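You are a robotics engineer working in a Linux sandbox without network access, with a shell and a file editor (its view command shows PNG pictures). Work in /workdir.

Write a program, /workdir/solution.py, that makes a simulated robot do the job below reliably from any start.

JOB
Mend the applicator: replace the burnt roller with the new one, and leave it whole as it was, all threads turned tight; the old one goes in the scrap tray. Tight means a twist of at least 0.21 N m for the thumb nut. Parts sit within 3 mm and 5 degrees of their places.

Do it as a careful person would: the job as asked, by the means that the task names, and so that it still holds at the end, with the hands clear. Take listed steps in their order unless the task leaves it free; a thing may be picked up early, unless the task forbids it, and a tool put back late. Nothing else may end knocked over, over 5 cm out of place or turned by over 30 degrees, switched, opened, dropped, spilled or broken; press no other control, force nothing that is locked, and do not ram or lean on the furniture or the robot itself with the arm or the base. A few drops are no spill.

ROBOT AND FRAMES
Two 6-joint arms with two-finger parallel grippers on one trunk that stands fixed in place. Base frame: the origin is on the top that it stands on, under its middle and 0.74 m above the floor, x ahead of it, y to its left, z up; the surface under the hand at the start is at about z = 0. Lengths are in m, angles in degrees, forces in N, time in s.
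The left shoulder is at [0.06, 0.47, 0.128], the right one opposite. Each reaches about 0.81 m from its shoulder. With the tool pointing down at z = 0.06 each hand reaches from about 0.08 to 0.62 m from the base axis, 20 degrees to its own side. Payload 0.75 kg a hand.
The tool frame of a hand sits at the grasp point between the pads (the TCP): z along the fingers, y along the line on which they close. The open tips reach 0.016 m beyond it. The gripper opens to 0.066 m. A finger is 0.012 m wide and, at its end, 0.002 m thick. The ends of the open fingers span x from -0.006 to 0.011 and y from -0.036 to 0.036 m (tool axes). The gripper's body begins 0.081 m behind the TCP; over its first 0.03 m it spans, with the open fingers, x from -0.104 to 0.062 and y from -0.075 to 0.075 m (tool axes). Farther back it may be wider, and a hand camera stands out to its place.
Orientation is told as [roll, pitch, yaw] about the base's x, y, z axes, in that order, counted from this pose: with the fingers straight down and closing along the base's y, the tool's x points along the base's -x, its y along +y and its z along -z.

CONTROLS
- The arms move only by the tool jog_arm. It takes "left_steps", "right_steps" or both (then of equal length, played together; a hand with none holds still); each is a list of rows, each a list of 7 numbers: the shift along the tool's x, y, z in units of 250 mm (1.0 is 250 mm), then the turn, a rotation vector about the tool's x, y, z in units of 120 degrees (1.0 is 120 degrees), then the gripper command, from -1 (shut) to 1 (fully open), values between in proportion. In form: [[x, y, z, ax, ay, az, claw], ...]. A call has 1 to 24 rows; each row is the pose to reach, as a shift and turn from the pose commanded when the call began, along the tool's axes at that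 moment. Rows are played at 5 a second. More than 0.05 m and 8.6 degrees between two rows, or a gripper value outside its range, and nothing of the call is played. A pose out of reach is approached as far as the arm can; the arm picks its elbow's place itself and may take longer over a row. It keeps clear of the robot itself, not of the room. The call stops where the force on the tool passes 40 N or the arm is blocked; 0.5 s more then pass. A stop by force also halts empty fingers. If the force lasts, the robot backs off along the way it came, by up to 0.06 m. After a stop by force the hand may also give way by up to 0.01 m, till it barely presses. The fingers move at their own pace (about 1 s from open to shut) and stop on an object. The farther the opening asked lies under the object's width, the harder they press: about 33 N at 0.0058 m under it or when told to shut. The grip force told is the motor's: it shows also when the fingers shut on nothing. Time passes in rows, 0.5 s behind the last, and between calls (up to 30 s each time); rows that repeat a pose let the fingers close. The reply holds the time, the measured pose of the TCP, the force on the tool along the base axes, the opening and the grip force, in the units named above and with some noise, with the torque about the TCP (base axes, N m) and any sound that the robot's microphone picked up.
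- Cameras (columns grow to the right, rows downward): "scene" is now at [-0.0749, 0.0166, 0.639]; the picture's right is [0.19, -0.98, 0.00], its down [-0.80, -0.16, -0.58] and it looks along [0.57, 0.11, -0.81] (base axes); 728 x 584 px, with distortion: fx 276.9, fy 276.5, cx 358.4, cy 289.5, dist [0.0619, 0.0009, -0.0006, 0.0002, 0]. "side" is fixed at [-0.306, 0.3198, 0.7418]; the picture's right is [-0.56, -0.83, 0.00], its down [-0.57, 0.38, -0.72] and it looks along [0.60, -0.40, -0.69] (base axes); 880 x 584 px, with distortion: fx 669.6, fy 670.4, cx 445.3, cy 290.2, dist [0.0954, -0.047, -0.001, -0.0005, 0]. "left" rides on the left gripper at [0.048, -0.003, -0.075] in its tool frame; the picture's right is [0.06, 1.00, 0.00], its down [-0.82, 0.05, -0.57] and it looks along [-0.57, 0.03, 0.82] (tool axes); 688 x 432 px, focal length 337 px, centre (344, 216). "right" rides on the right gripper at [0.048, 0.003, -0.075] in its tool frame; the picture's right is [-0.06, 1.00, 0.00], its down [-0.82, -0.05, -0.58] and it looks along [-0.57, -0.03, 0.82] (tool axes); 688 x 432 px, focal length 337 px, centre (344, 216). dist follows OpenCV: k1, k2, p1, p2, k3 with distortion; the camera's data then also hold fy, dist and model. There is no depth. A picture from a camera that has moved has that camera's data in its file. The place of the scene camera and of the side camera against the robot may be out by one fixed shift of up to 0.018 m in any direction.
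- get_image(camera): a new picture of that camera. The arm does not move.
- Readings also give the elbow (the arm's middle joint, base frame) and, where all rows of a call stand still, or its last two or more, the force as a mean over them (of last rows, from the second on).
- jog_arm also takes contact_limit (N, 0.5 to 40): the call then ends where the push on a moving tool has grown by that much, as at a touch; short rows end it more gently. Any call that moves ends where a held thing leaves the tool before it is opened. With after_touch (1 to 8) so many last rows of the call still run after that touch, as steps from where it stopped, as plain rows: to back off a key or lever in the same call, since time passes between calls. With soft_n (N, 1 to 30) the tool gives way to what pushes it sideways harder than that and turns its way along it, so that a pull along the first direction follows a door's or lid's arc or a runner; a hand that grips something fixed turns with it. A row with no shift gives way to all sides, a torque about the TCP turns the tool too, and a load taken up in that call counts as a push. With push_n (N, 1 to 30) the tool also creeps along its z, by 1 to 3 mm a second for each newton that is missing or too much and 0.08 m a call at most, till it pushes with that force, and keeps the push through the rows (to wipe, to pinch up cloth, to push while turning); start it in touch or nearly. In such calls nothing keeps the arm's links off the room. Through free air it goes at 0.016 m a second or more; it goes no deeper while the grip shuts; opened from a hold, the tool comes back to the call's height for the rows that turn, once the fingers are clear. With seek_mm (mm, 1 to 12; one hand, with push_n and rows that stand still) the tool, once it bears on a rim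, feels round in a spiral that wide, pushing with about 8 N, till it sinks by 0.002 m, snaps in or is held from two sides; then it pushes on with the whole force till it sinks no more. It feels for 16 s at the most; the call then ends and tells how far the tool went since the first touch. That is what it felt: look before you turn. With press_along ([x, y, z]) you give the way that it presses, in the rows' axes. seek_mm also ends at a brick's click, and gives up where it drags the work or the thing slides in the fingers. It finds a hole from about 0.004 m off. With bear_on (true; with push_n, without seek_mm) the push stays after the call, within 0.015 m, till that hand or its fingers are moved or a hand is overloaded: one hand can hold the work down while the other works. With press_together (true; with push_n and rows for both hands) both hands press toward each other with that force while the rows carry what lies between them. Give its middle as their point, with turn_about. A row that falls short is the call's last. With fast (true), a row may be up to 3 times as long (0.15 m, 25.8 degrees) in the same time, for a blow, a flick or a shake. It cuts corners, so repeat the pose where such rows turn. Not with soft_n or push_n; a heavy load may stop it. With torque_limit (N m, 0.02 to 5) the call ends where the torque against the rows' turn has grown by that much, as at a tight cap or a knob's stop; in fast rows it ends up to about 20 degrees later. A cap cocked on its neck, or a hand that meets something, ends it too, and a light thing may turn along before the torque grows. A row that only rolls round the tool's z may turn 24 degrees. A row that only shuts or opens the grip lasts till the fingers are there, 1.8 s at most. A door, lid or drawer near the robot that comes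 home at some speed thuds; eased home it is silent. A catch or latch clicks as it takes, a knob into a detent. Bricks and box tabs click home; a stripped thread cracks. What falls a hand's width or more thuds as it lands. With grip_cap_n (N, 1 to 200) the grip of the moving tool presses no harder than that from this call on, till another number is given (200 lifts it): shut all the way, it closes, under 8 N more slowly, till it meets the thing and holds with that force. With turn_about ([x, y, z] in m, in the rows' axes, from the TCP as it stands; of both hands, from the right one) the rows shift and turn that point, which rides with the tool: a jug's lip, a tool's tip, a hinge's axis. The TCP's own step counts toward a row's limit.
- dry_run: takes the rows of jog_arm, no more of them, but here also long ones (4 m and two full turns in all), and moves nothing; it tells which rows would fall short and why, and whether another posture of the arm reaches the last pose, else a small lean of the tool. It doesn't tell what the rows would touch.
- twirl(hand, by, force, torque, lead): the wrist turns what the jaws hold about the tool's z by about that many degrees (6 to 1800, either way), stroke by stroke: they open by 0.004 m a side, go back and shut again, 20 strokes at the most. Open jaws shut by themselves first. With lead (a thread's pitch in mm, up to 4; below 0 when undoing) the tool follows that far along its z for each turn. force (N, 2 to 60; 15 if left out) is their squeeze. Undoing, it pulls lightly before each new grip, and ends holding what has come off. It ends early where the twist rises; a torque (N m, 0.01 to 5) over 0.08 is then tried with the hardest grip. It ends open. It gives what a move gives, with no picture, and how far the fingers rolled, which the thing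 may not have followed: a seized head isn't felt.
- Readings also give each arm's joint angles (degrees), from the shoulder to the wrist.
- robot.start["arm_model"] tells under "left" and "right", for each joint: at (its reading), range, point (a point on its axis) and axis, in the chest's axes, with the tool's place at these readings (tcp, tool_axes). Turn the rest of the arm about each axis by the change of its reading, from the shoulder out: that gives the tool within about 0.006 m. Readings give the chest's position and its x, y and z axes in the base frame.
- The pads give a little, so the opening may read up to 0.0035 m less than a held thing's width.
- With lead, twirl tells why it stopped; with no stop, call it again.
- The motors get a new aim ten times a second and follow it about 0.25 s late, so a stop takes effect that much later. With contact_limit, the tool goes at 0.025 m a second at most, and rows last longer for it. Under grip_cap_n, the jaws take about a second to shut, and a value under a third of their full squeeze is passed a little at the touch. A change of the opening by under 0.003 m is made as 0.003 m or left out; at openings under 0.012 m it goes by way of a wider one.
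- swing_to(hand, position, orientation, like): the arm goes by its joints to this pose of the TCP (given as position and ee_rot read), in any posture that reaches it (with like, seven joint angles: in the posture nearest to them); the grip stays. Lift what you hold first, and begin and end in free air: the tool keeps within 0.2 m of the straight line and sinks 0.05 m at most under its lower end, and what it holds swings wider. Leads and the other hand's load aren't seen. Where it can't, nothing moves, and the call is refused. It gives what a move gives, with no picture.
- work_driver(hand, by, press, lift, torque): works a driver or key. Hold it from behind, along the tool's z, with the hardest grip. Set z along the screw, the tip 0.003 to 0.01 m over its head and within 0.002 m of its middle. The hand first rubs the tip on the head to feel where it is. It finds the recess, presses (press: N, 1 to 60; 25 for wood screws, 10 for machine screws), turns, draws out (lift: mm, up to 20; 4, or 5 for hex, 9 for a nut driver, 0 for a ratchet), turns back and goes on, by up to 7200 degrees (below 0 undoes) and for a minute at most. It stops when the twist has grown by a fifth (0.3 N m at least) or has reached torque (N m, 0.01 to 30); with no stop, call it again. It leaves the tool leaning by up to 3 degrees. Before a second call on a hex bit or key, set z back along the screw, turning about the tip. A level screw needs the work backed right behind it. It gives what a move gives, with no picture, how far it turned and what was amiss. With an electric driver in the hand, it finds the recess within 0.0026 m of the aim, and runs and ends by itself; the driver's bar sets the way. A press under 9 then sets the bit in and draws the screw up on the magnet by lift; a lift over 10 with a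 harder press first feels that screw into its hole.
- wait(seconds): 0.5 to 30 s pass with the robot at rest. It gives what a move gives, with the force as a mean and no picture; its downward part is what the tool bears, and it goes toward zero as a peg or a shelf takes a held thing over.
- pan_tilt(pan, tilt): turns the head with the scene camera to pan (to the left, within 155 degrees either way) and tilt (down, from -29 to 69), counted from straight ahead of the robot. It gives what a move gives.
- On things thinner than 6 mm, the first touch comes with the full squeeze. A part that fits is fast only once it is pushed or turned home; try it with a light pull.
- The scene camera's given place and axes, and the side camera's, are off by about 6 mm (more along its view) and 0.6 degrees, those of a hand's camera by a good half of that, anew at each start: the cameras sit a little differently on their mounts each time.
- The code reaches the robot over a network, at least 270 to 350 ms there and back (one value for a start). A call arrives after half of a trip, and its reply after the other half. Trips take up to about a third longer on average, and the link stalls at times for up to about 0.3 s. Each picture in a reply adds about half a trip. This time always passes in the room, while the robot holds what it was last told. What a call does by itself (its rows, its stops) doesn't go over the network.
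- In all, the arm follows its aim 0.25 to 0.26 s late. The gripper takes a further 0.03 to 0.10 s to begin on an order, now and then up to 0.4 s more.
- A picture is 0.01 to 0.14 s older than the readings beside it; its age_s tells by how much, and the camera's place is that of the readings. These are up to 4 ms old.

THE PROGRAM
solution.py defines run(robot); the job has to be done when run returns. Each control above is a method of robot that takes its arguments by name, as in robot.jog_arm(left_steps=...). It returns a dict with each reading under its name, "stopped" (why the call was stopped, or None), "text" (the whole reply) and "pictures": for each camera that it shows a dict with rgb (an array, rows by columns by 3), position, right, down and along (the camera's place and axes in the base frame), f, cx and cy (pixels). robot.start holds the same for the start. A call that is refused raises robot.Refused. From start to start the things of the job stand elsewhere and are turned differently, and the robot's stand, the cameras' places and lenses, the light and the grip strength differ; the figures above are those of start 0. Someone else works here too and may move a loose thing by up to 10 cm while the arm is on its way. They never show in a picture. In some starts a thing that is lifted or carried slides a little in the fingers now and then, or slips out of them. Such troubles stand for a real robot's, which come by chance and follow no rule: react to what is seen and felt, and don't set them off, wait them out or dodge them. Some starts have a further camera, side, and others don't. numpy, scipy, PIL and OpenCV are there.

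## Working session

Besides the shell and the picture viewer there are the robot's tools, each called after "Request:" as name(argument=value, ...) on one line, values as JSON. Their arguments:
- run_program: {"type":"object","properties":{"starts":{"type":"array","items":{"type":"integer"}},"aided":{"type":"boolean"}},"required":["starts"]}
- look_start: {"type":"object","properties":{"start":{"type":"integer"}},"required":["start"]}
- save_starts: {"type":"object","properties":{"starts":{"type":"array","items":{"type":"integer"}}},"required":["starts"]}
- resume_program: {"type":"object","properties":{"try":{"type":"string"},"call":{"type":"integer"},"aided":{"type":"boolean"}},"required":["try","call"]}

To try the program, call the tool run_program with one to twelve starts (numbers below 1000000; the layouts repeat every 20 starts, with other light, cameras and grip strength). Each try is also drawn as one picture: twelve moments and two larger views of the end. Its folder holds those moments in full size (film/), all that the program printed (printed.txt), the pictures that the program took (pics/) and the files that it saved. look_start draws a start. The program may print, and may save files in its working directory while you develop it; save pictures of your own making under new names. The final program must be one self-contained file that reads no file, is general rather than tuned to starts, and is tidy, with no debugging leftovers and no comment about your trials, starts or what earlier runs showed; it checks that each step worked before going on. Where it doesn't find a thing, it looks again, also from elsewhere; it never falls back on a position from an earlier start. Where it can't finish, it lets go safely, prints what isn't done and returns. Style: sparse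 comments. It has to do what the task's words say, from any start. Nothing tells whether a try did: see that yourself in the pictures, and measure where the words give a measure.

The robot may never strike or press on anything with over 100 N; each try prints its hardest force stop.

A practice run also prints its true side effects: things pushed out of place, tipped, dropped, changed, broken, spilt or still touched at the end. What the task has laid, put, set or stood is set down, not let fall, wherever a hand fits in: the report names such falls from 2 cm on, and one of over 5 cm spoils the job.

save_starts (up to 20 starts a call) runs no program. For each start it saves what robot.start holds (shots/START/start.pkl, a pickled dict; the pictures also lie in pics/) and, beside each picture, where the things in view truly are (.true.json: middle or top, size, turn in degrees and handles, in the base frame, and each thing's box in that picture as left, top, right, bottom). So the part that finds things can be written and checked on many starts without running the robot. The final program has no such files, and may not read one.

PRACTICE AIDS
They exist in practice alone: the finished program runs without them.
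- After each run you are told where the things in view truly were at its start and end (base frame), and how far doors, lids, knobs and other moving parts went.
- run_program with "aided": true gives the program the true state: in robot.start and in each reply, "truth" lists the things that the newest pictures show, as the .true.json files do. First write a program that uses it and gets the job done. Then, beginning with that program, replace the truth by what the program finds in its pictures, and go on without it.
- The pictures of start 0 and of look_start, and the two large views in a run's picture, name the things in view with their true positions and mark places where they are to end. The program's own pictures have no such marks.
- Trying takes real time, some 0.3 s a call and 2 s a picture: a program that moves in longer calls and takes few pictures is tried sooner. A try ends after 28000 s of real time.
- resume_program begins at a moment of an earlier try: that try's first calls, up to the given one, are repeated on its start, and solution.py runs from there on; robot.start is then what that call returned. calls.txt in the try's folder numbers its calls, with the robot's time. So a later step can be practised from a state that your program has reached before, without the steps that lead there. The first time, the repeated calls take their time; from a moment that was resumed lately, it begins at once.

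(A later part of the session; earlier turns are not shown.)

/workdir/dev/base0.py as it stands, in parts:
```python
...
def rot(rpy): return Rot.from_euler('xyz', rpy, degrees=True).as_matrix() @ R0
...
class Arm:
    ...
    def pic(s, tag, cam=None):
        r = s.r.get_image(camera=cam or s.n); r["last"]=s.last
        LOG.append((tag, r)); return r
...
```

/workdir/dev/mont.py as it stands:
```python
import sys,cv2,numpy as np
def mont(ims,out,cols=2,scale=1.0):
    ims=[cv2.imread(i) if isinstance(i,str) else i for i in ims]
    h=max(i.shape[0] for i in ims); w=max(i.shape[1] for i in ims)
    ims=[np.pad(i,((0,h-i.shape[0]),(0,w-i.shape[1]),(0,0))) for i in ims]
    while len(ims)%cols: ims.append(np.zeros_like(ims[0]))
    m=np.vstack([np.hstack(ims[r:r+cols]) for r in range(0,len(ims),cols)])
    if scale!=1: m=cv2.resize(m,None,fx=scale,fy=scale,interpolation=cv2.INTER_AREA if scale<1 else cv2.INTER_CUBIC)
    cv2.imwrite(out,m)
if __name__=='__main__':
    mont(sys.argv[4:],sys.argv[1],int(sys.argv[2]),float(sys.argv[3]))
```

View /workdir/dev/m.png

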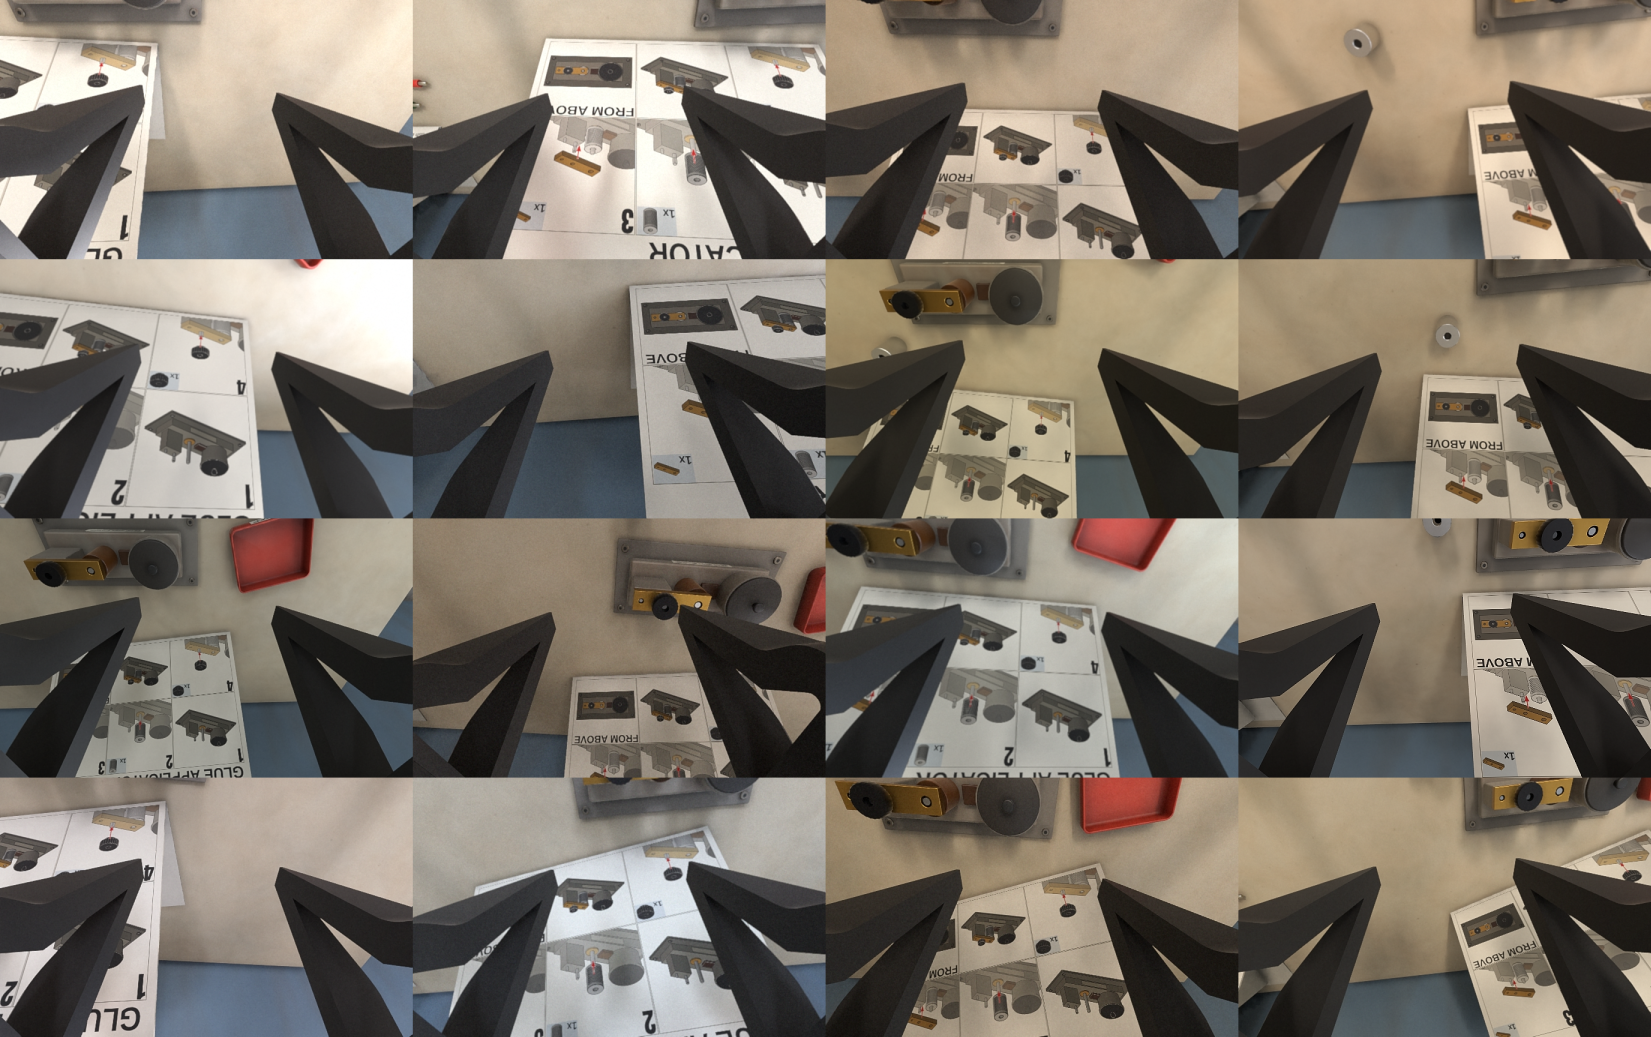

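```bash
cd /workdir; cat > dev/vis0.py <<'EOF'
import numpy as np, cv2
from scipy.spatial.transform import Rotation

def pose(R=None, p=(0, 0, 0)):
    T = np.eye(4)
    if R is not None:
        T[:3, :3] = R
    T[:3, 3] = p
    return T

def turn(vec_deg):
    return Rotation.from_rotvec(vec_deg, degrees=True).as_matrix()

def apply(T, P):
    return np.asarray(P) @ T[:3, :3].T + T[:3, 3]

inv = np.linalg.inv

def unit(v):
    return v / np.maximum(np.linalg.norm(v, axis=-1, keepdims=True), 1e-12)

class View:
    def __init__(self, pic):
        self.rgb = np.asarray(pic['rgb'], np.float32)
        self.img = cv2.GaussianBlur(self.rgb, (0, 0), 0.8)
        self.h, self.w = self.rgb.shape[:2]
        self.f = np.array([pic['f'], pic.get('fy', pic['f'])])
        self.c = np.array([pic['cx'], pic['cy']]) - 0.5
        self.dist = np.array(pic.get('dist', np.zeros(5)), float)
        u, _, vt = np.linalg.svd(np.column_stack([pic['right'], pic['down'], pic['along']]))
        self.T = pose(u @ vt, pic['position'])
    def project(self, P):
        q = P[..., :2] / np.maximum(P[..., 2:], 1e-3)
        if self.dist.any():
            k1, k2, p1, p2, k3 = self.dist
            x, y = q[..., 0], q[..., 1]
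            r = x * x + y * y
            s = 1 + r * (k1 + r * (k2 + r * k3))
            q = np.stack([x * s + 2 * p1 * x * y + p2 * (r + 2 * x * x), y * s + p1 * (r + 2 * y * y) + 2 * p2 * x * y], -1)
        return q * self.f + self.c
    def rays(self, uv):
        q = (np.reshape(uv, (-1, 2)) - self.c) / self.f
        if self.dist.any():
            q = cv2.undistortPoints(q.reshape(-1, 1, 2), np.eye(3), self.dist).reshape(-1, 2)
        return np.column_stack([q, np.ones(len(q))])
    def sample(self, uv, img=None):
        uv = uv.astype(np.float32)
        return cv2.remap(self.img if img is None else img, uv[..., 0], uv[..., 1], cv2.INTER_LINEAR, borderMode=cv2.BORDER_REPLICATE)
    def crossings(self, uv, n, reach):
        s = np.arange(-reach - 1.5, reach + 1.6, 0.5)
        t = n[:, ::-1] * [1, -1]
        line = uv[:, None] + s[:, None] * n[:, None]
        prof = sum(self.sample(line + k * t[:, None]) for k in (-1.2, 0, 1.2)) / 3
        d = prof[:, 2:] - prof[:, :-2]
        g = np.linalg.norm(d, axis=2) / np.sqrt(prof[:, 1:-1].mean(2) + 15)
        a, b, c = g[:, :-2], g[:, 1:-1], g[:, 2:]
        peak = (b > a) & (b >= c)
        at = s[2:-2] + 0.25 * (a - c) / np.minimum(a - 2 * b + c, -1e-6) * peak
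        return at, np.where(peak, b, 0), d[:, 1:-1].sum(2)
EOF
python3 - <<'EOF'
import cv2,numpy as np,sys
sys.path.insert(0,'dev')
from mont import mont
def crop(f,x0,y0,x1,y1,k):
    i=cv2.imread(f)[y0:y1,x0:x1]; i=np.clip((i/255.)**0.7*290,0,255).astype(np.uint8)
    i=cv2.resize(i,None,fx=k,fy=k,interpolation=cv2.INTER_CUBIC)
    for x in range((x0+19)//20*20,x1,20): cv2.line(i,(int((x-x0+.5)*k),0),(int((x-x0+.5)*k),8),(0,255,255)); cv2.putText(i,str(x),(int((x-x0)*k)-10,20),0,.35,(0,255,255))
    for y in range((y0+19)//20*20,y1,20): cv2.line(i,(0,int((y-y0+.5)*k)),(8,int((y-y0+.5)*k)),(0,255,255)); cv2.putText(i,str(y),(10,int((y-y0)*k)+4),0,.35,(0,255,255))
    return i
mont([crop('runs/003_start0/pics/013_right.png',200,0,688,200,3),crop('runs/003_start0/pics/018_right.png',170,0,688,310,3)],'dev/m.png',1)
EOF
```

```text
(no output)
```

View /workdir/dev/m.png

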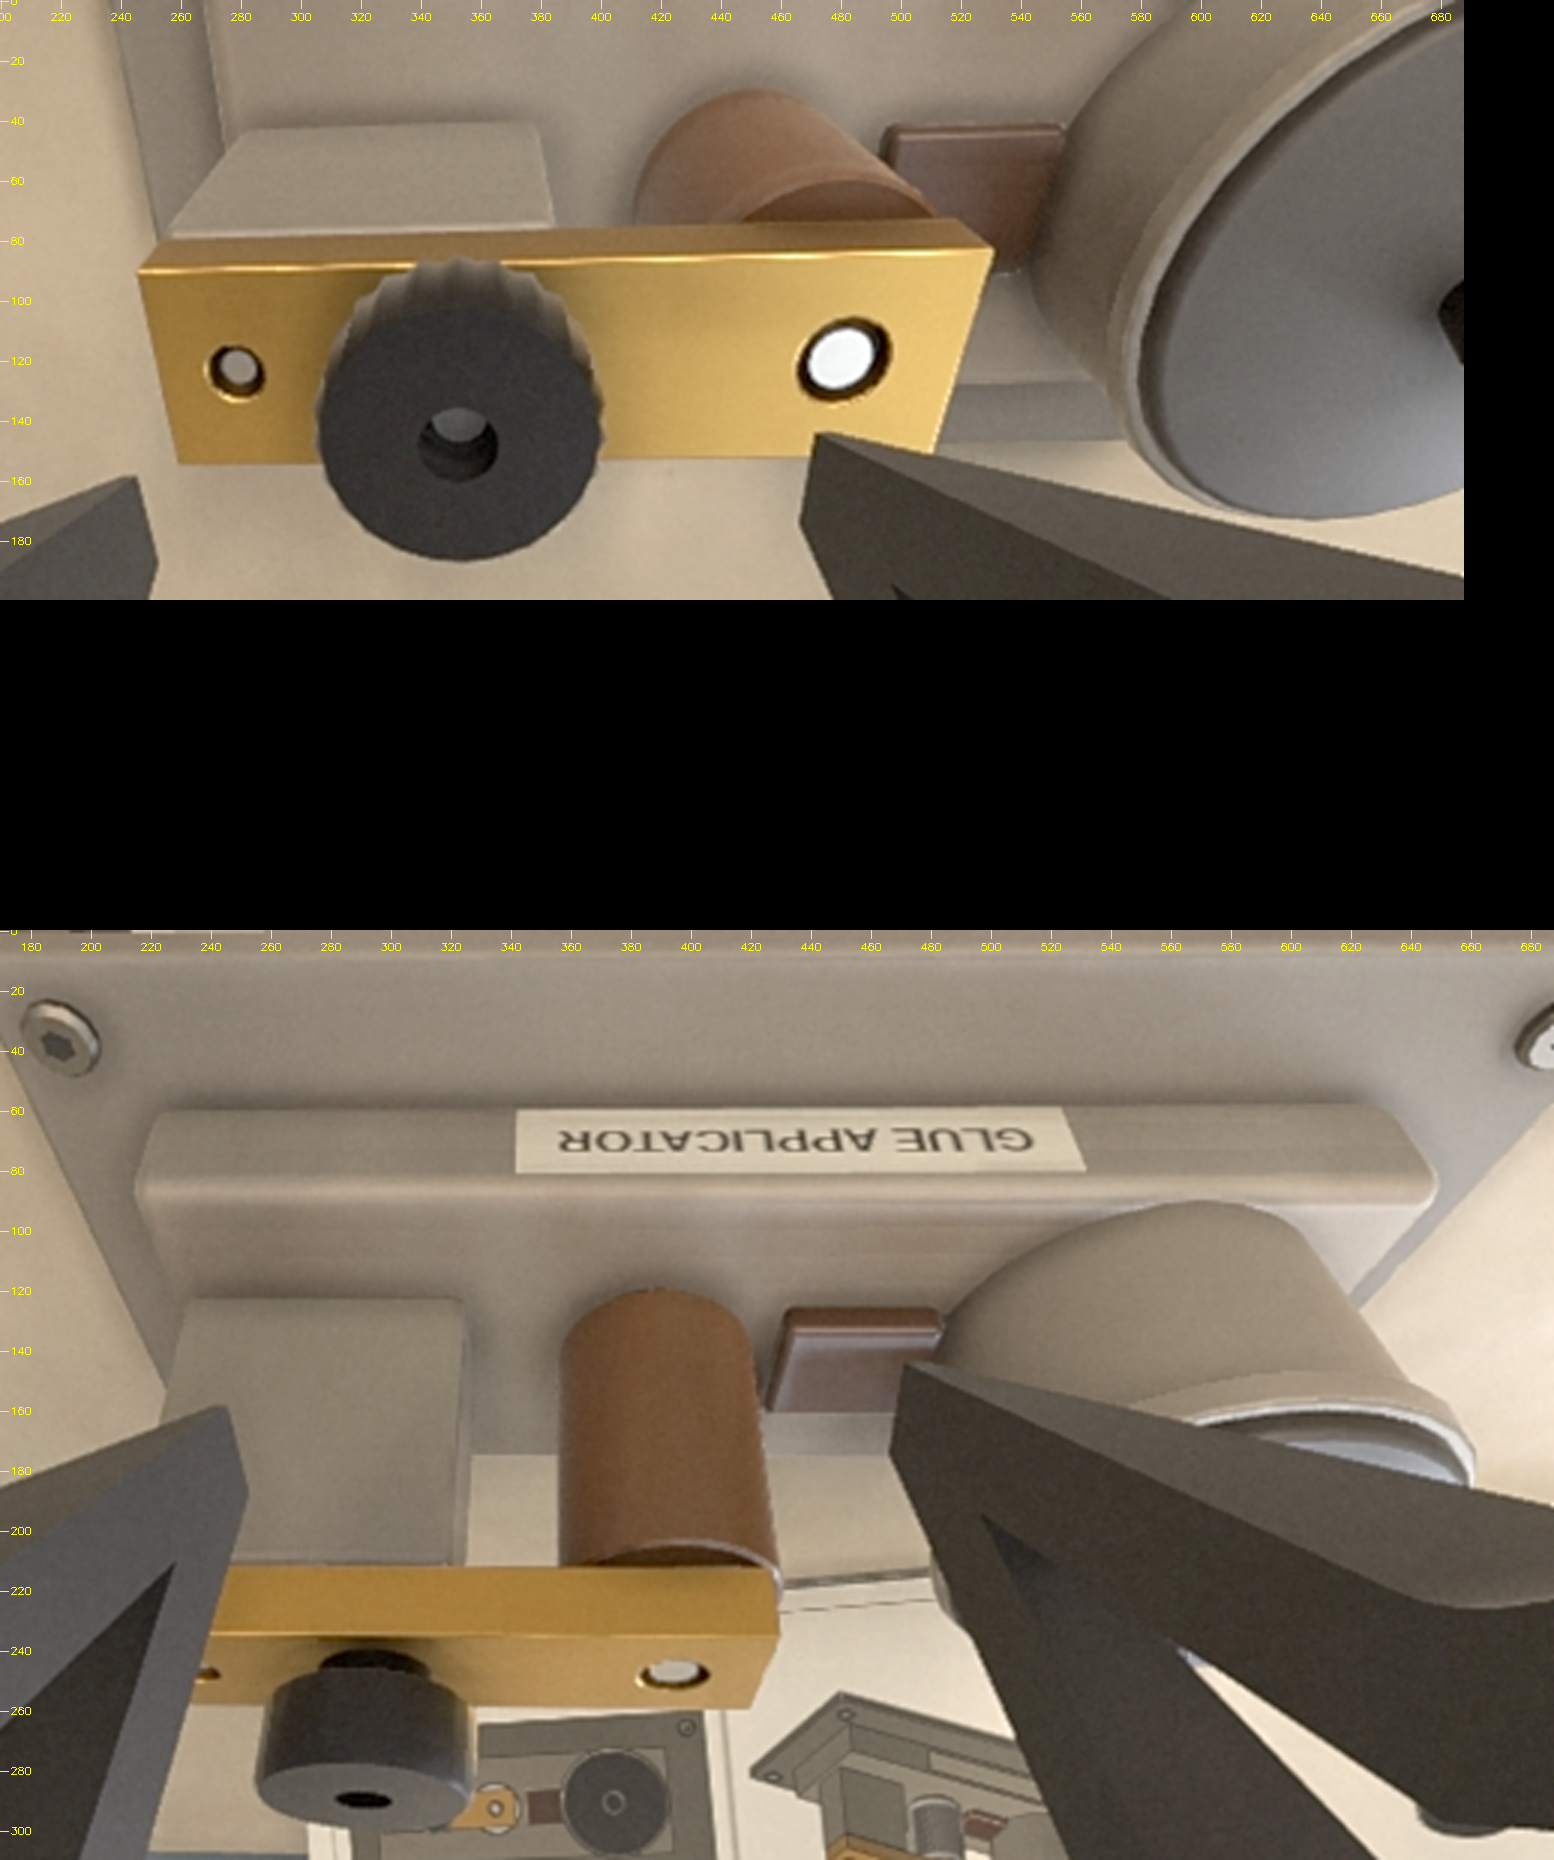

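```bash
cd /workdir; cat >> dev/vis0.py <<'EOF'

MM = 1e-3
UP = np.array([0., 0., 1.])

class Box:
    def __init__(self, x, y, z, lines=True):
        self.lo, self.hi = np.array([x, y, z], float).T * MM
        self.lines = lines
    def edges(self, eye, gap):
        out = []
        if not self.lines: return out
        ends = np.array([self.lo, self.hi])
        facing = np.array([eye < self.lo, eye > self.hi])
        for k in range(3):
            a, b = (k + 1) % 3, (k + 2) % 3
            for i in (0, 1):
                for j in (0, 1):
                    if facing[i, a] or facing[j, b]:
                        p, q = self.lo.copy(), self.hi.copy()
                        p[a] = q[a] = ends[i, a]
                        p[b] = q[b] = ends[j, b]
                        out.append(segment(p, q, gap))
        return out
    def hides(self, P, eye):
        d = eye - P
        d[np.abs(d) < 1e-9] = 1e-9
        a, b = (self.lo + 2e-4 - P) / d, (self.hi - 2e-4 - P) / d
        near, far = np.minimum(a, b).max(1), np.maximum(a, b).min(1)
        return (near < far) & (far > 0) & (near < 1)

class Cyl:
    def __init__(self, x, y, r, z, solid=True, lines=True):
        self.xy, self.r, self.z = np.array([x, y]) * MM, r * MM, np.array(z, float) * MM
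        self.solid, self.lines = solid, lines
    def edges(self, eye, gap):
        if not self.lines: return []
        n = int(max(12, 2 * np.pi * self.r / gap))
        a = np.arange(n) * 2 * np.pi / n
        rim = np.column_stack([np.cos(a), np.sin(a)])
        out = [(np.column_stack([self.xy + self.r * rim, np.full(n, z)]), np.column_stack([-rim[:, 1], rim[:, 0], np.zeros(n)])) for z in np.unique(self.z)]
        d = eye[:2] - self.xy
        if self.z[1] > self.z[0] and np.hypot(*d) > 1.05 * self.r:
            for s in (-1, 1):
                b = np.arctan2(d[1], d[0]) + s * np.arccos(self.r / np.hypot(*d))
                xy = self.xy + self.r * np.array([np.cos(b), np.sin(b)])
                out.append(segment(np.r_[xy, self.z[0]], np.r_[xy, self.z[1]], gap))
        return out
    def hides(self, P, eye):
        if not self.solid or self.z[1] <= self.z[0]:
            return np.zeros(len(P), bool)
        d = eye - P
        d[np.abs(d) < 1e-9] = 1e-9
        a, b = (self.z[0] + 1e-4 - P[:, 2]) / d[:, 2], (self.z[1] - 1e-4 - P[:, 2]) / d[:, 2]
        near, far = np.maximum(np.minimum(a, b), 0), np.minimum(np.maximum(a, b), 1)
        o = P[:, :2] - self.xy
        t = np.clip(-(o * d[:, :2]).sum(1) / (d[:, :2] ** 2).sum(1), near, far)
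        return (near < far) & (np.hypot(*(o + t[:, None] * d[:, :2]).T) < self.r - 1e-4)

def segment(p, q, gap):
    n = int(max(2, np.linalg.norm(q - p) / gap))
    s = (np.arange(n) + 0.5)[:, None] / n
    return p + s * (q - p), np.tile(unit(q - p), (n, 1))

def outline(view, shapes, T, mask=None, others=(), px=5.):
    eye = inv(T)[:3, 3]
    gap = px * max(np.linalg.norm(eye - [0,0,0.05*(len(shapes)>6)]), 0.06) / view.f[0]
    parts = [(p, t, np.full(len(p), i)) for i, s in enumerate(shapes) for p, t in s.edges(eye, gap)]
    P, D, I = (np.concatenate(x) for x in zip(*parts))
    ok = np.ones(len(P), bool)
    for s in shapes:
        ok &= ~s.hides(P, eye)
    for group, To in others:
        Q, e = apply(inv(To) @ T, P), inv(To)[:3, 3]
        for s in group:
            ok &= ~s.hides(Q, e)
    C = apply(T, P)
    uv = view.project(C)
    ok &= (C[:, 2] > 0.02) & (uv > 4).all(1) & (uv < [view.w - 5, view.h - 5]).all(1)
    if mask is not None:
        ij = np.clip(uv.round().astype(int), 0, [view.w - 1, view.h - 1])
        ok &= ~mask[ij[:, 1], ij[:, 0]]
    return P[ok], D[ok], I[ok]

def normals(view, T, P, D):
    uv = view.project(apply(T, P))
    t = unit(view.project(apply(T, P + 1e-4 * D)) - uv)
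    return uv, t[:, ::-1] * [1, -1]

def nudge(x, pivot):
    R = turn(x[3:])
    return pose(R, x[:3] * MM + pivot - R @ pivot)

def fit(view, shapes, T0, slack, pivot=(0, 0, 0), mask=None, others=(), widths=(6, 4, 3, 2, 1.5, 1, 1, 0.8), x0=None):
    pivot, slack = np.array(pivot, float), np.array(slack, float)
    x = np.zeros(6) if x0 is None else np.array(x0, float)
    for width in widths:
        T = T0 @ nudge(x, pivot)
        P, D, I = outline(view, shapes, T, mask, others)
        if len(P) < 8:
            return T, 0., 0
        uv, n = normals(view, T, P, D)
        at, g, _ = view.crossings(uv, n, np.ceil(2.5 * width + 1))
        J = np.stack([((view.project(apply(T0 @ nudge(x + 0.01 * e, pivot), P)) - uv) * n).sum(1) / 0.01 for e in np.eye(6)], 1)
        strength = g ** 2 / (g ** 2 + 1.0) * np.sqrt(g / (g.max(1, keepdims=True) + 1e-6))
        dx = np.zeros(6)
        for _ in range(3):
            w = strength * np.exp(-0.5 * ((at - (J @ dx)[:, None]) / width) ** 2)
            total = w.sum(1)
            aim = (w * at).sum(1) / (total + 1e-9)
            k = total / (total + 0.3) / (2 * width) ** 2
            H = J.T @ (J * k[:, None]) + np.diag(slack ** -2.)
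            dx = np.linalg.solve(H, J.T @ (k * aim) - x / slack ** 2)
        x = x + dx
    hit = (strength * (np.abs(at - (J @ dx)[:, None]) < 1.2)).max(1)
    fit.info = dict(x=x, sd=np.sqrt(np.diag(np.linalg.inv(H))), hit=hit, I=I, res=aim - J @ dx, k=k,P=P)
    return T0 @ nudge(x, pivot), hit.mean(), len(P)
EOF
cat > dev/dbg.py <<'EOF'
import cv2,numpy as np
def draw(view,items,k=2,crop=None,gamma=0.7):
    i=np.clip((view.rgb[...,::-1]/255.)**gamma*270,0,255).astype(np.uint8)
    i=cv2.resize(i,None,fx=k,fy=k,interpolation=cv2.INTER_CUBIC)
    for uv,col in items:
        for j,(u,v) in enumerate(uv):
            c=col if isinstance(col,tuple) else (0,int(255*col[j]),int(255*(1-col[j])))
            cv2.circle(i,(int(((u+.5)*k-.5)*16),int(((v+.5)*k-.5)*16)),14,c,-1,cv2.LINE_AA,4)
    if crop: i=i[int(crop[1]*k):int(crop[3]*k),int(crop[0]*k):int(crop[2]*k)]
    return i
EOF
python3 - <<'EOF'
import sys,pickle
sys.path.insert(0,'dev')
from vis0 import *
from base0 import rot,rpy
L=dict(pickle.load(open('runs/003_start0/log.pkl','rb')))
A=pose(None,[0.28,-0.04,0])
v=View(L['e']['pictures']['right'])
K=np.array([[v.f[0],0,v.c[0]],[0,v.f[1],v.c[1]],[0,0,1]])
obj=np.array([[-13,-84,99],[-13,14,99],[13,14,99],[13,-84,99],[-13,-84,87],[-13,14,87],[0,-46,119]])*1e-3
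img=np.array([[246,90],[530.5,82],[511,152],[259,154],[252.5,79.5],[518,72.5],[352.5,147]],float)
ok,rv,tv=cv2.solvePnP(obj,img,K,None,flags=cv2.SOLVEPNP_SQPNP)
rv,tv=cv2.solvePnPRefineLM(obj,img,K,None,rv,tv)
T=pose(cv2.Rodrigues(rv)[0],tv.ravel())
print(v.project(apply(T,obj))-img)
E=A@inv(T)@inv(v.T); print('cam true',(A@inv(T))[:3,3],'read',v.T[:3,3],Rotation.from_matrix(E[:3,:3]).as_rotvec(degrees=True))
def back(v,T,uv,axis,val):
    Ti=inv(T); d=v.rays(np.array(uv,float))@Ti[:3,:3].T; e=Ti[:3,3]
    return np.round((e+d*((val*1e-3-e[axis])/d[:,axis])[:,None])*1e3,1)
print('holes',back(v,T,[[278.5,124.5],[481,119.5],[465,123],[497,116],[269,123],[288,125]],2,99))
print('pillar',back(v,T,[[378,40],[282,42.5]],2,32),back(v,T,[[384,75],[257,77]],2,87))
g=View(L['g']['pictures']['right']); Tg=inv(E@g.T)@A
sh=[Box((-13,13),(-84,14),(87,99)),Cyl(0,-46,16,(105,119)),Cyl(0,0,18,(34,86))]
from dbg import draw
from mont import mont
ims=[]
Ts={}
for tag in 'abcdefg':
    v=View(L[tag]['pictures']['right']); T0=inv(E@v.T)@A
    mask=cv2.dilate((v.img.max(2)<0).astype(np.uint8),np.ones((5,5)))>0
    T1,q,n=fit(v,sh,T0,[10,10,10,4,4,4],(0,-.04,.1),widths=(10,8,6,4,3,2,1.5,1,1,.8))
    E1=A@inv(T1)@inv(v.T);print(tag,q,n,np.round(((A@inv(T1))[:3,3]-v.T[:3,3])*1e3,1),np.round(Rotation.from_matrix(E1[:3,:3]).as_rotvec(degrees=True),2),np.round(fit.info['sd'],2))
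    Ts[tag]=T1
    ims.append(draw(v,[(v.project(apply(T1,fit.info['P'])),fit.info['hit'])],1.3))
mont(ims[1:],'dev/m.png',2)
pickle.dump(Ts,open('dev/Ts.pkl','wb'))
EOF
```

```text
[[-0.82839533 -0.73181698]
 [ 0.4096659   0.15038501]
 [-0.72564101 -0.07826357]
 [ 0.24200355  1.3555131 ]
 [ 1.22673284 -0.33971722]
 [-0.10926905 -0.362395  ]
 [-0.16358358  0.1069997 ]]
cam true [ 0.2303015  -0.08282422  0.21852888] read [ 0.2323 -0.0834  0.2244] [-2.14224504 -2.73815709  1.31616564]
holes [[  0.2 -74.2  99. ]
 [ -0.2   0.2  99. ]
 [  1.   -5.3  99. ]
 [ -1.4   5.6  99. ]
 [ -0.4 -77.7  99. ]
 [  0.5 -70.6  99. ]]
pillar [[-14.8 -34.8  32. ]
 [-15.1 -83.1  32. ]] [[-13.2 -34.6  87. ]
 [-13.8 -82.6  87. ]]
a 0.7164038 102 [ 1.3 14.2  5.5] [-4.86 -3.41 -0.31] [0.17 0.44 1.63 0.84 0.53 0.37]
b 0.7625739 120 [ 3.4 12.1  6.2] [-5.56 -3.23  0.76] [0.12 0.35 0.94 0.58 0.41 0.26]
c 0.6671709 139 [2.8 7.7 2.1] [-4.25 -3.85  1.34] [0.09 0.14 0.38 0.38 0.45 0.19]
d 0.4664923 155 [14.7  1.5  0.6] [-2.29  3.5   0.91] [0.13 0.15 0.47 0.43 0.39 0.19]
e 0.59139246 176 [-3.5  2.5 -6. ] [-2.79 -3.38  1.  ] [0.14 0.13 0.37 0.26 0.27 0.17]
f 0.5529443 197 [-5.3  3.6 -7.9] [-2.71 -4.08  0.6 ] [0.13 0.14 0.34 0.23 0.28 0.17]
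g 0.64419436 209 [-6.2  1.3 -7. ] [-0.83 -4.67  1.91] [0.51 0.16 0.27 0.25 0.38 0.64]
```

View /workdir/dev/m.png

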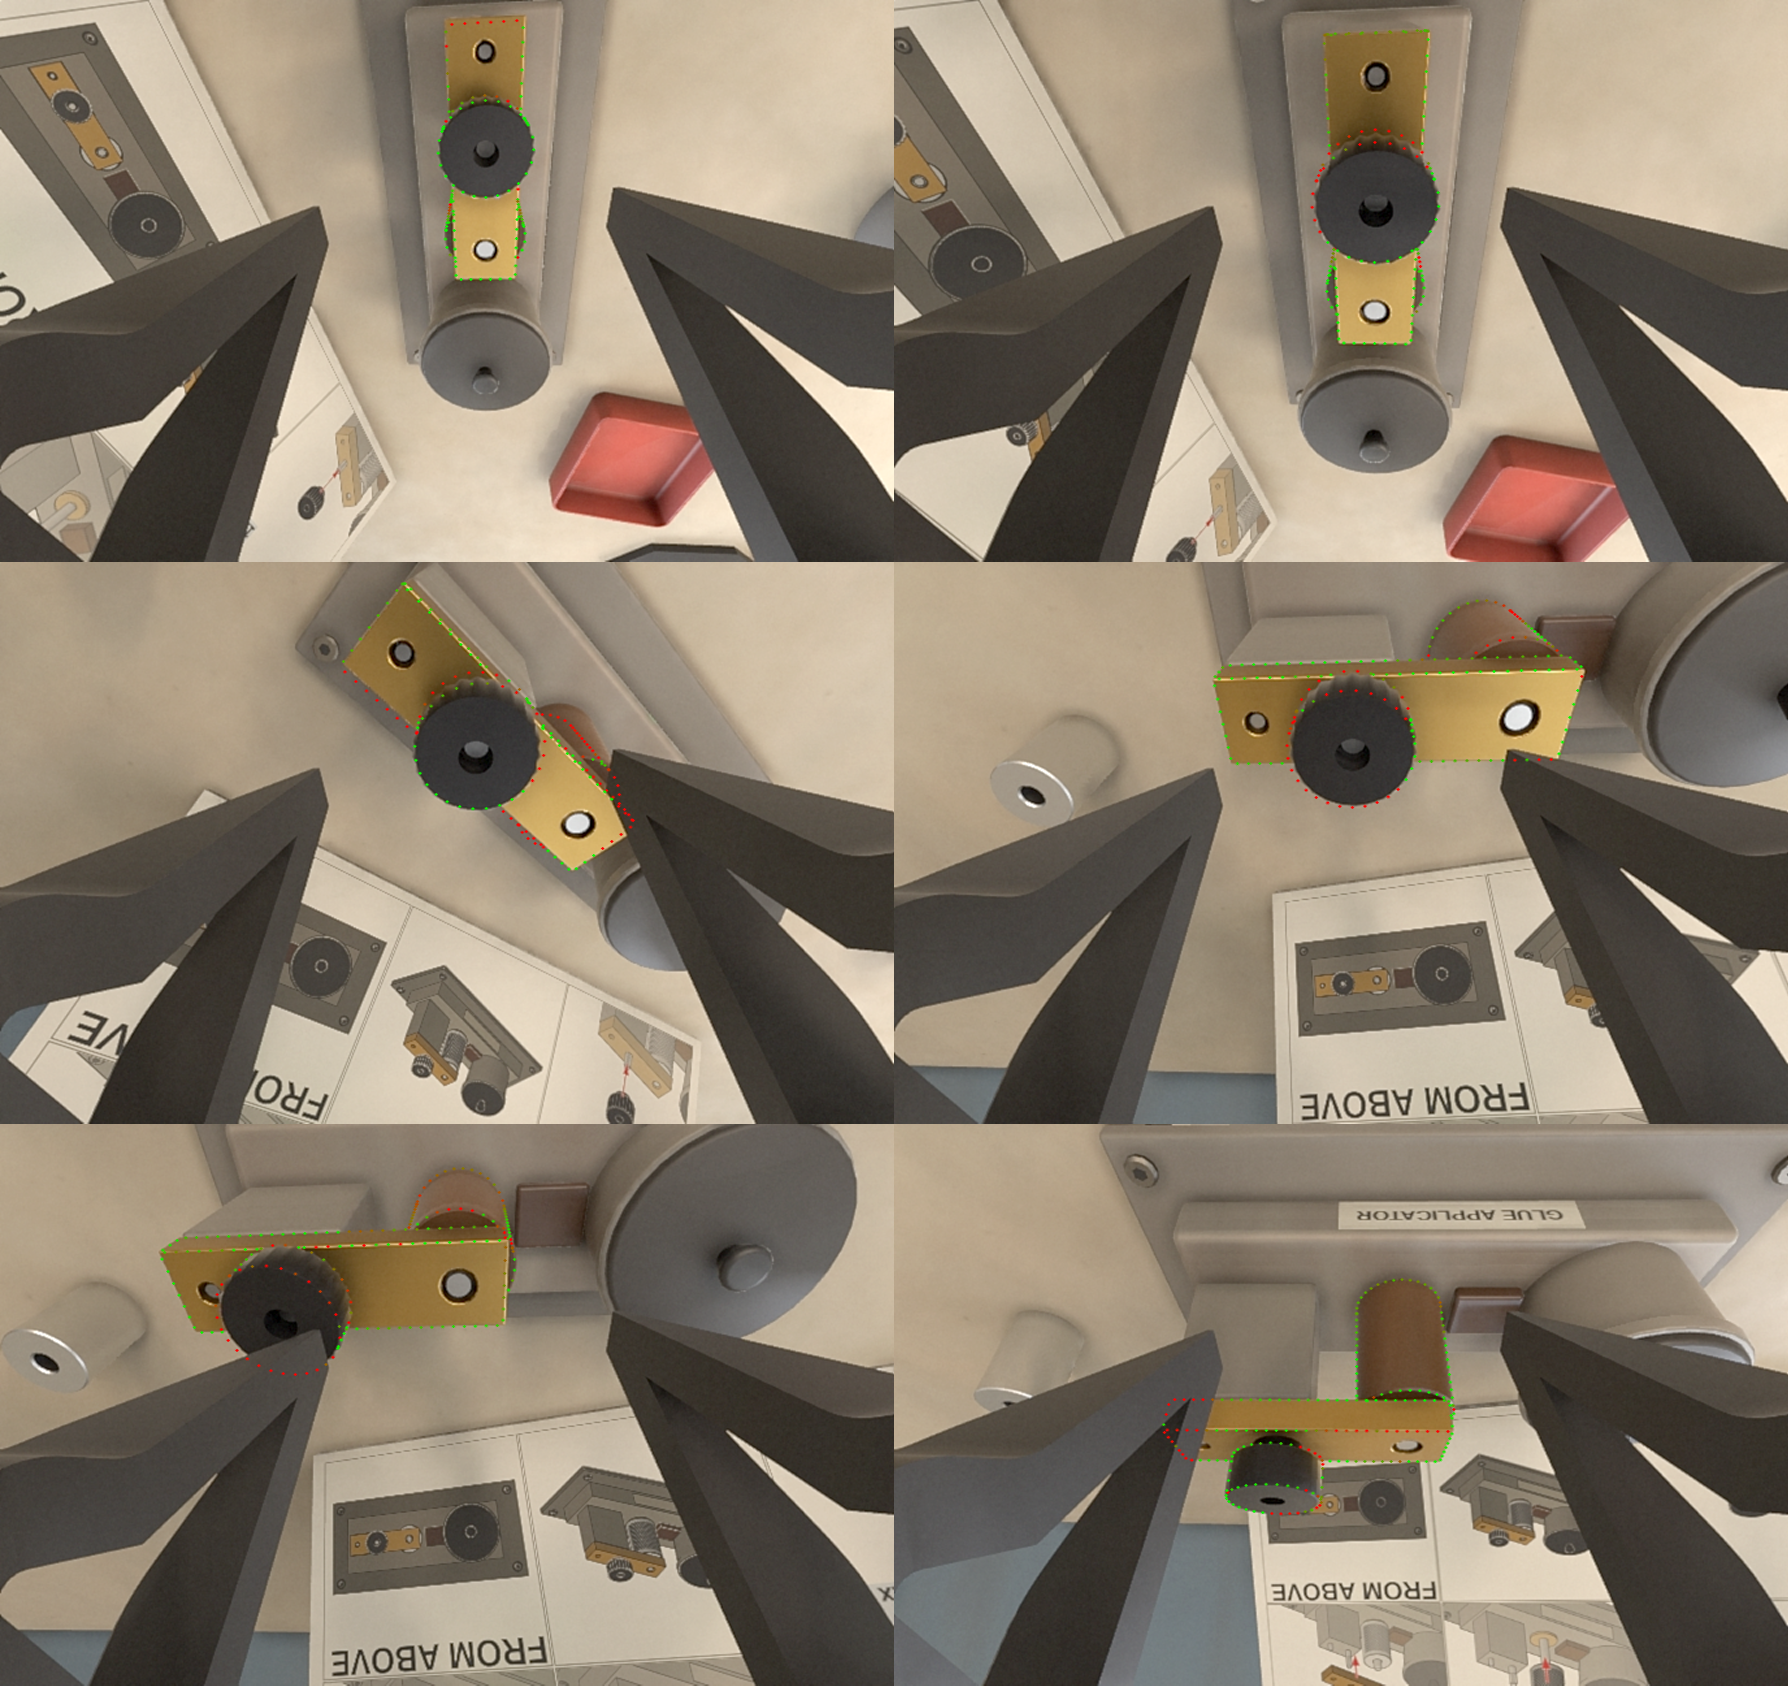

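```bash
cd /workdir; cat >> dev/dbg.py <<'EOF'
def crop(f,x0,y0,x1,y1,k,gamma=0.7,step=20):
    i=(cv2.imread(f) if isinstance(f,str) else f[...,::-1])[y0:y1,x0:x1]; i=np.clip((i/255.)**gamma*290,0,255).astype(np.uint8)
    i=cv2.resize(i,None,fx=k,fy=k,interpolation=cv2.INTER_CUBIC)
    for x in range((x0+step-1)//step*step,x1,step): cv2.line(i,(int((x-x0+.5)*k),0),(int((x-x0+.5)*k),8),(0,255,255)); cv2.putText(i,str(x),(int((x-x0)*k)-10,20),0,.35,(0,255,255))
    for y in range((y0+step-1)//step*step,y1,step): cv2.line(i,(0,int((y-y0+.5)*k)),(8,int((y-y0+.5)*k)),(0,255,255)); cv2.putText(i,str(y),(10,int((y-y0)*k)+4),0,.35,(0,255,255))
    return i
EOF
python3 - <<'EOF'
import sys,pickle
sys.path.insert(0,'dev')
from vis0 import *
from base0 import rot,rpy
def line_fit(v,p,q,reach=14):
    p,q=np.array(p,float),np.array(q,float)
    s=np.linspace(0,1,40)[:,None]; uv=p+s*(q-p); t=unit(q-p); n=np.tile([t[1],-t[0]],(40,1))
    at,g,sg=v.crossings(uv,n,reach)
    best=None
    for a in np.arange(-reach,reach,0.5):
        for b in np.arange(a-4,a+4.1,0.5):
            off=a+(b-a)*s
            sc=(np.minimum(g,6)*(np.abs(at-off)<0.7)*(sg>0)).max(1).sum()
            if best is None or sc>best[0]: best=(sc,a,b)
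    off=best[1]+(best[2]-best[1])*s
    w=g*(np.abs(at-off)<1.2)*(sg>0); j=w.argmax(1); ok=w.max(1)>0.5
    pts=(uv+at[np.arange(40),j][:,None]*n)[ok]
    vx,vy,x0,y0=cv2.fitLine(pts.astype(np.float32),cv2.DIST_HUBER,0,0.001,0.001).ravel()
    return np.cross([x0,y0,1],[x0+vx,y0+vy,1]).astype(float),ok.mean()
def X(a,b):
    c=np.cross(a,b);return c[:2]/c[2]
def fingers(v,A,B,C,D,upL,loL,upR,loR):
    A,B,C,D,upL,loL,upR,loR=map(np.array,(A,B,C,D,upL,loL,upR,loR))
    def seg(p,q,a,b): return p+(q-p)*a,p+(q-p)*b
    l1,q1=line_fit(v,*seg(upL,A,0,.9)); l2,q2=line_fit(v,*seg(A,B,.25,.8)); l3,q3=line_fit(v,*seg(B,loL,.08,1))
    r3,q4=line_fit(v,*seg(loR,D,0,.92)); r2,q5=line_fit(v,*seg(D,C,.2,.75)); r1,q6=line_fit(v,*seg(C,upR,.1,1))
    return [X(l1,l2),X(l2,l3),X(r1,r2),X(r2,r3),X(l1,[1,0,-upL[0]]),X(l3,[0,1,-loL[1]]),X(r1,[1,0,-upR[0]]),X(r3,[0,1,-loR[1]])],min(q1,q2,q3,q4,q5,q6)
res={}
for c in ('right','left'):
    out=[]
    for s in range(20):
        d=pickle.load(open(f'shots/{s}/start.pkl','rb')); v=View(d['pictures'][c])
        if c=='right': init=[(227,157),(232,187),(456,142),(452,171),(110,200),(200,320),(570,170),(505,300)]
        else: init=[(231,139),(236,168),(461,153),(456,183),(110,168),(183,300),(575,196),(488,320)]
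        best=None
        for du in (-16,0,16):
          for dv in (-12,0,12):
            if s==0 or (du,dv)==(0,0) or best[1]<0.8:
                try: r=fingers(v,*[np.array(p,float)+[du,dv] for p in init])
                except Exception as e: continue
                if best is None or r[1]>best[1]: best=r
            if best is None: best=([np.zeros(2)]*8,0)
        pts,q=best
        R=rot(d[c+'_ee_rot']); Tc=inv(pose(R,d[c+'_position']))@v.T
        ray=v.rays(np.array(pts))@Tc[:3,:3].T; e=Tc[:3,3]
        ys=np.array([-1,-1,1,1,-1,-1,1,1])*0.033
        P=e+ray*((ys-e[1])/ray[:,1])[:,None]
        print(c,s,round(q,2),np.round(pts[:4],1).ravel(),np.round(P[:4,[0,2]]*1e3,1).ravel())
        out.append((pts,q,Tc))
    res[c]=out
pickle.dump(res,open('dev/fing.pkl','wb'))
EOF
```

```text
right 0 0.98 [244.8 156.8 252.4 187.3 471.4 142.5 466.1 175.2] [  0.9  27.7 -10.9  27.8  11.6   5.2   2.4   5. ]Traceback (most recent call last):
  File "<stdin>", line 38, in <module>
TypeError: 'NoneType' object is not subscriptable
```

```bash
cd /workdir; cat > dev/fing.py <<'EOF'
import sys,pickle
sys.path.insert(0,'dev')
from vis0 import *
from base0 import rot,rpy
def line_fit(v,p,q,reach=10):
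    p,q=np.array(p,float),np.array(q,float)
    s=np.linspace(0,1,40)[:,None]; uv=p+s*(q-p); t=unit(q-p); n=np.tile([t[1],-t[0]],(40,1))
    at,g,sg=v.crossings(uv,n,reach)
    best=None; G=np.minimum(g,5)*(sg>0)
    for a in np.arange(-reach,reach,0.7):
        for b in np.arange(a-3,a+3.1,0.7):
            sc=(G*(np.abs(at-a-(b-a)*s)<0.7)).max(1).sum()
            if best is None or sc>best[0]: best=(sc,a,b)
    off=best[1]+(best[2]-best[1])*s
    w=g*(np.abs(at-off)<1.2)*(sg>0); j=w.argmax(1); ok=w.max(1)>0.5
    pts=(uv+at[np.arange(40),j][:,None]*n)[ok]
    vx,vy,x0,y0=cv2.fitLine(pts.astype(np.float32),cv2.DIST_HUBER,0,0.001,0.001).ravel()
    return np.cross([x0,y0,1],[x0+vx,y0+vy,1]).astype(float),ok.mean()
def X(a,b):
    c=np.cross(a,b);return c[:2]/c[2]
def seg(p,q,a,b): return p+(q-p)*a,p+(q-p)*b
def shift(v,poly):
    uv=[];n=[]
    for p,q in zip(poly[:-1],poly[1:]):
        s=np.linspace(.1,.9,12)[:,None]; t=unit(q-p); uv.append(p+s*(q-p)); n.append(np.tile([t[1],-t[0]],(12,1)))
    uv=np.vstack(uv);n=np.vstack(n)
    sh=np.array([(a,b) for a in range(-30,31) for b in range(-30,31)],float)
    U=uv[None]+sh[:,None]
    a=v.sample(U+2*n).mean(2); b=v.sample(U-2*n).mean(2)
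    return sh[np.clip((a-b)/(a+b+10),-.2,.2).sum(1).argmax()]
def fingers(v,A,B,C,D,upL,loL,upR,loR):
    s=shift(v,[upL,A,B,loL]); A,B,upL,loL=A+s,B+s,upL+s,loL+s
    s=shift(v,[loR,D,C,upR]); C,D,upR,loR=C+s,D+s,upR+s,loR+s
    l1,q1=line_fit(v,*seg(upL,A,0,.9),5); l2,q2=line_fit(v,*seg(A,B,.2,.8),5); l3,q3=line_fit(v,*seg(B,loL,.08,1),5)
    r3,q4=line_fit(v,*seg(loR,D,0,.92),5); r2,q5=line_fit(v,*seg(D,C,.2,.8),5); r1,q6=line_fit(v,*seg(C,upR,.1,1),5)
    return [X(l1,l2),X(l2,l3),X(r1,r2),X(r2,r3),X(l1,[1,0,-upL[0]]),X(l3,[0,1,-loL[1]]),X(r1,[1,0,-upR[0]]),X(r3,[0,1,-loR[1]])],min(q1,q2,q3,q4,q5,q6)
init=np.array([(245,157),(252,187),(471,142.5),(466,175),(128,204),(216,320),(585,169),(520,300)],float)
if __name__=='__main__':
  res={}
  for c in ('right','left'):
    out=[]
    ini=init if c=='right' else (init*[-1,1]+[687,0])[[2,3,0,1,6,7,4,5]]+([8,0] )
    for s in range(20):
        d=pickle.load(open(f'shots/{s}/start.pkl','rb')); v=View(d['pictures'][c])
        pts,q=fingers(v,*ini)
        R=rot(d[c+'_ee_rot']); Tc=inv(pose(R,d[c+'_position']))@v.T
        if s<20: print(c,s,round(q,2),np.round(pts[:4],1).ravel(), np.round(Tc[:3,3]*1e3,1))
        out.append((pts,q,Tc))
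    res[c]=out
  pickle.dump(res,open('dev/fing.pkl','wb'))
EOF
python3 dev/fing.py
```

```text
right 0 0.98 [244.7 156.8 252.4 187.3 471.4 142.5 466.1 175.3] [ 47.5   2.8 -75.1]
right 1 0.48 [224.  154.  232.5 184.3 451.6 141.  447.6 173.8] [ 47.5   2.9 -74.8]
right 2 0.32 [213.8 148.2 223.5 180.5 452.8 133.7 448.2 167.8] [ 47.6   2.8 -74.9]
right 3 0.48 [225.  150.2 234.  181.7 457.8 135.7 452.6 168.7] [ 47.5   2.7 -74.9]
right 4 0.72 [229.4 154.4 238.4 186.3 468.4 139.9 462.7 173.6] [ 47.5   2.6 -75. ]
right 5 0.6 [230.  154.8 238.1 183.6 445.7 142.  441.4 172.2] [ 47.5   2.8 -74.8]
right 6 0.35 [226.9 139.5 235.9 171.2 457.4 123.4 453.  157.8] [ 47.6   2.8 -74.9]
right 7 0.82 [233.4 151.9 241.5 181.6 460.2 138.5 455.4 169.8] [ 47.6   2.8 -74.7]
right 8 0.45 [228.5 146.6 237.1 178.4 462.4 132.8 457.1 165.9] [ 47.7   2.9 -74.9]
right 9 0.32 [223.6 144.1 232.3 175.7 452.9 131.1 448.3 164.4] [ 47.5   2.7 -74.7]
right 10 0.52 [228.1 146.5 236.5 175.7 444.2 133.2 440.3 164.1] [ 47.5   2.7 -75. ]
right 11 0.22 [223.1 139.9 231.8 171.6 452.6 127.5 447.6 160.5] [ 47.6   2.9 -74.6]
right 12 1.0 [241.2 153.6 248.7 182.9 456.7 140.8 452.  171.2] [ 47.6   2.8 -74.8]
right 13 0.6 [228.2 159.4 236.7 189.7 459.9 145.3 455.1 177.2] [ 47.7   2.7 -75. ]
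right 14 0.62 [235.  146.8 243.4 178.  464.1 132.7 458.8 165.5] [ 47.7   3.2 -75.1]
right 15 0.88 [243.  160.7 250.1 190.1 464.  148.2 458.9 178.7] [ 47.5   2.8 -74.8]
right 16 0.7 [233.3 159.6 241.4 189.3 458.6 147.2 453.7 178.4] [ 47.7   2.9 -74.7]
right 17 0.32 [236.2 136.2 244.5 168.2 471.7 122.4 465.8 156.3] [ 47.8   3.  -75. ]
right 18 0.38 [221.2 156.1 230.2 188.9 462.  142.7 456.5 176. ] [ 47.5   2.7 -74.7]
right 19 0.35 [216.2 155.4 225.4 185.8 443.6 141.6 439.6 173.3] [ 47.6   2.8 -74.9]
left 0 0.28 [221.6 125.4 227.1 160.3 462.2 140.5 453.2 172.8] [ 49.   -1.9 -74.9]
left 1 0.48 [236.5 140.3 241.  172.  461.  152.7 452.8 182.5] [ 48.8  -2.1 -75.1]
left 2 0.25 [231.1 136.4 236.1 168.6 461.1 148.4 453.  179. ] [ 49.1  -2.2 -74.8]
left 3 0.42 [230.7 138.8 234.5 172.5 460.3 153.1 451.8 183.2] [ 49.2  -2.2 -74.7]
left 4 0.32 [227.2 133.5 232.3 166.6 461.7 146.8 452.9 178.7] [ 49.1  -1.9 -75.2]
left 5 0.32 [230.8 129.8 235.7 162.7 460.  144.2 451.6 175. ] [ 49.1  -2.  -75.3]
left 6 0.35 [223.8 141.7 230.2 174.2 468.5 154.6 459.1 186.2] [ 48.8  -2.2 -74.9]
left 7 0.32 [234.7 133.6 239.2 166.3 466.5 147.7 457.3 178.7] [ 49.   -2.5 -75.3]
left 8 0.62 [222.7 151.4 228.1 184.7 462.2 166.5 451.9 195.8] [ 48.9  -2.3 -74.8]
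left 9 0.6 [233.1 149.  237.8 180.3 458.1 162.2 449.7 191.7] [ 49.   -2.  -75.2]
left 10 0.32 [221.3 134.8 227.1 169.4 464.3 148.3 454.9 181.6] [ 48.7  -2.  -75.1]
left 11 0.4 [231.9 144.4 236.8 176.4 461.1 156.2 452.4 187.3] [ 49.1  -2.2 -75.1]
left 12 0.3 [249.  142.8 252.5 173.6 469.5 155.7 460.8 185.2] [ 49.1  -2.  -75. ]
left 13 0.38 [221.5 133.5 227.1 167.  456.4 147.  448.1 178.6] [ 48.8  -2.1 -75. ]
left 14 0.48 [238.3 138.4 242.2 169.2 452.6 151.4 445.3 180.5] [ 49.   -2.2 -75. ]
left 15 0.57 [231.8 145.5 236.  175.7 443.5 157.9 436.1 186.4] [ 47.1  -1.8 -72.7]
left 16 0.45 [221.  132.8 226.5 167.  459.3 147.3 450.4 179.5] [ 49.4  -1.9 -74.9]
left 17 0.35 [232.1 139.  237.1 172.4 469.5 153.  460.5 184.2] [ 48.9  -1.6 -75.1]
left 18 0.35 [223.8 130.  229.  163.8 461.  145.8 452.  177.9] [ 49.3  -2.  -75.1]
left 19 0.3 [238.5 139.8 243.2 172.5 468.8 153.1 459.8 184.2] [ 48.7  -1.9 -75.3]
```

```bash
cd /workdir; python3 - <<'EOF'
import sys,pickle
sys.path.insert(0,'dev')
from vis0 import *
from dbg import *
from mont import mont
res=pickle.load(open('dev/fing.pkl','rb'))
ims=[]
for c,s in (('right',2),('left',10)):
    d=pickle.load(open(f'shots/{s}/start.pkl','rb')); v=View(d['pictures'][c]); p=res[c][s][0]
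    pts=np.vstack([np.linspace(p[a],p[b],12) for a,b in ((4,0),(0,1),(1,5),(6,2),(2,3),(3,7))])
    ims.append(draw(v,[(pts,(0,0,255))],2.2,(0,100,688,432),0.5))
mont(ims,'dev/m.png',1)
EOF
```

```text
(no output)
```

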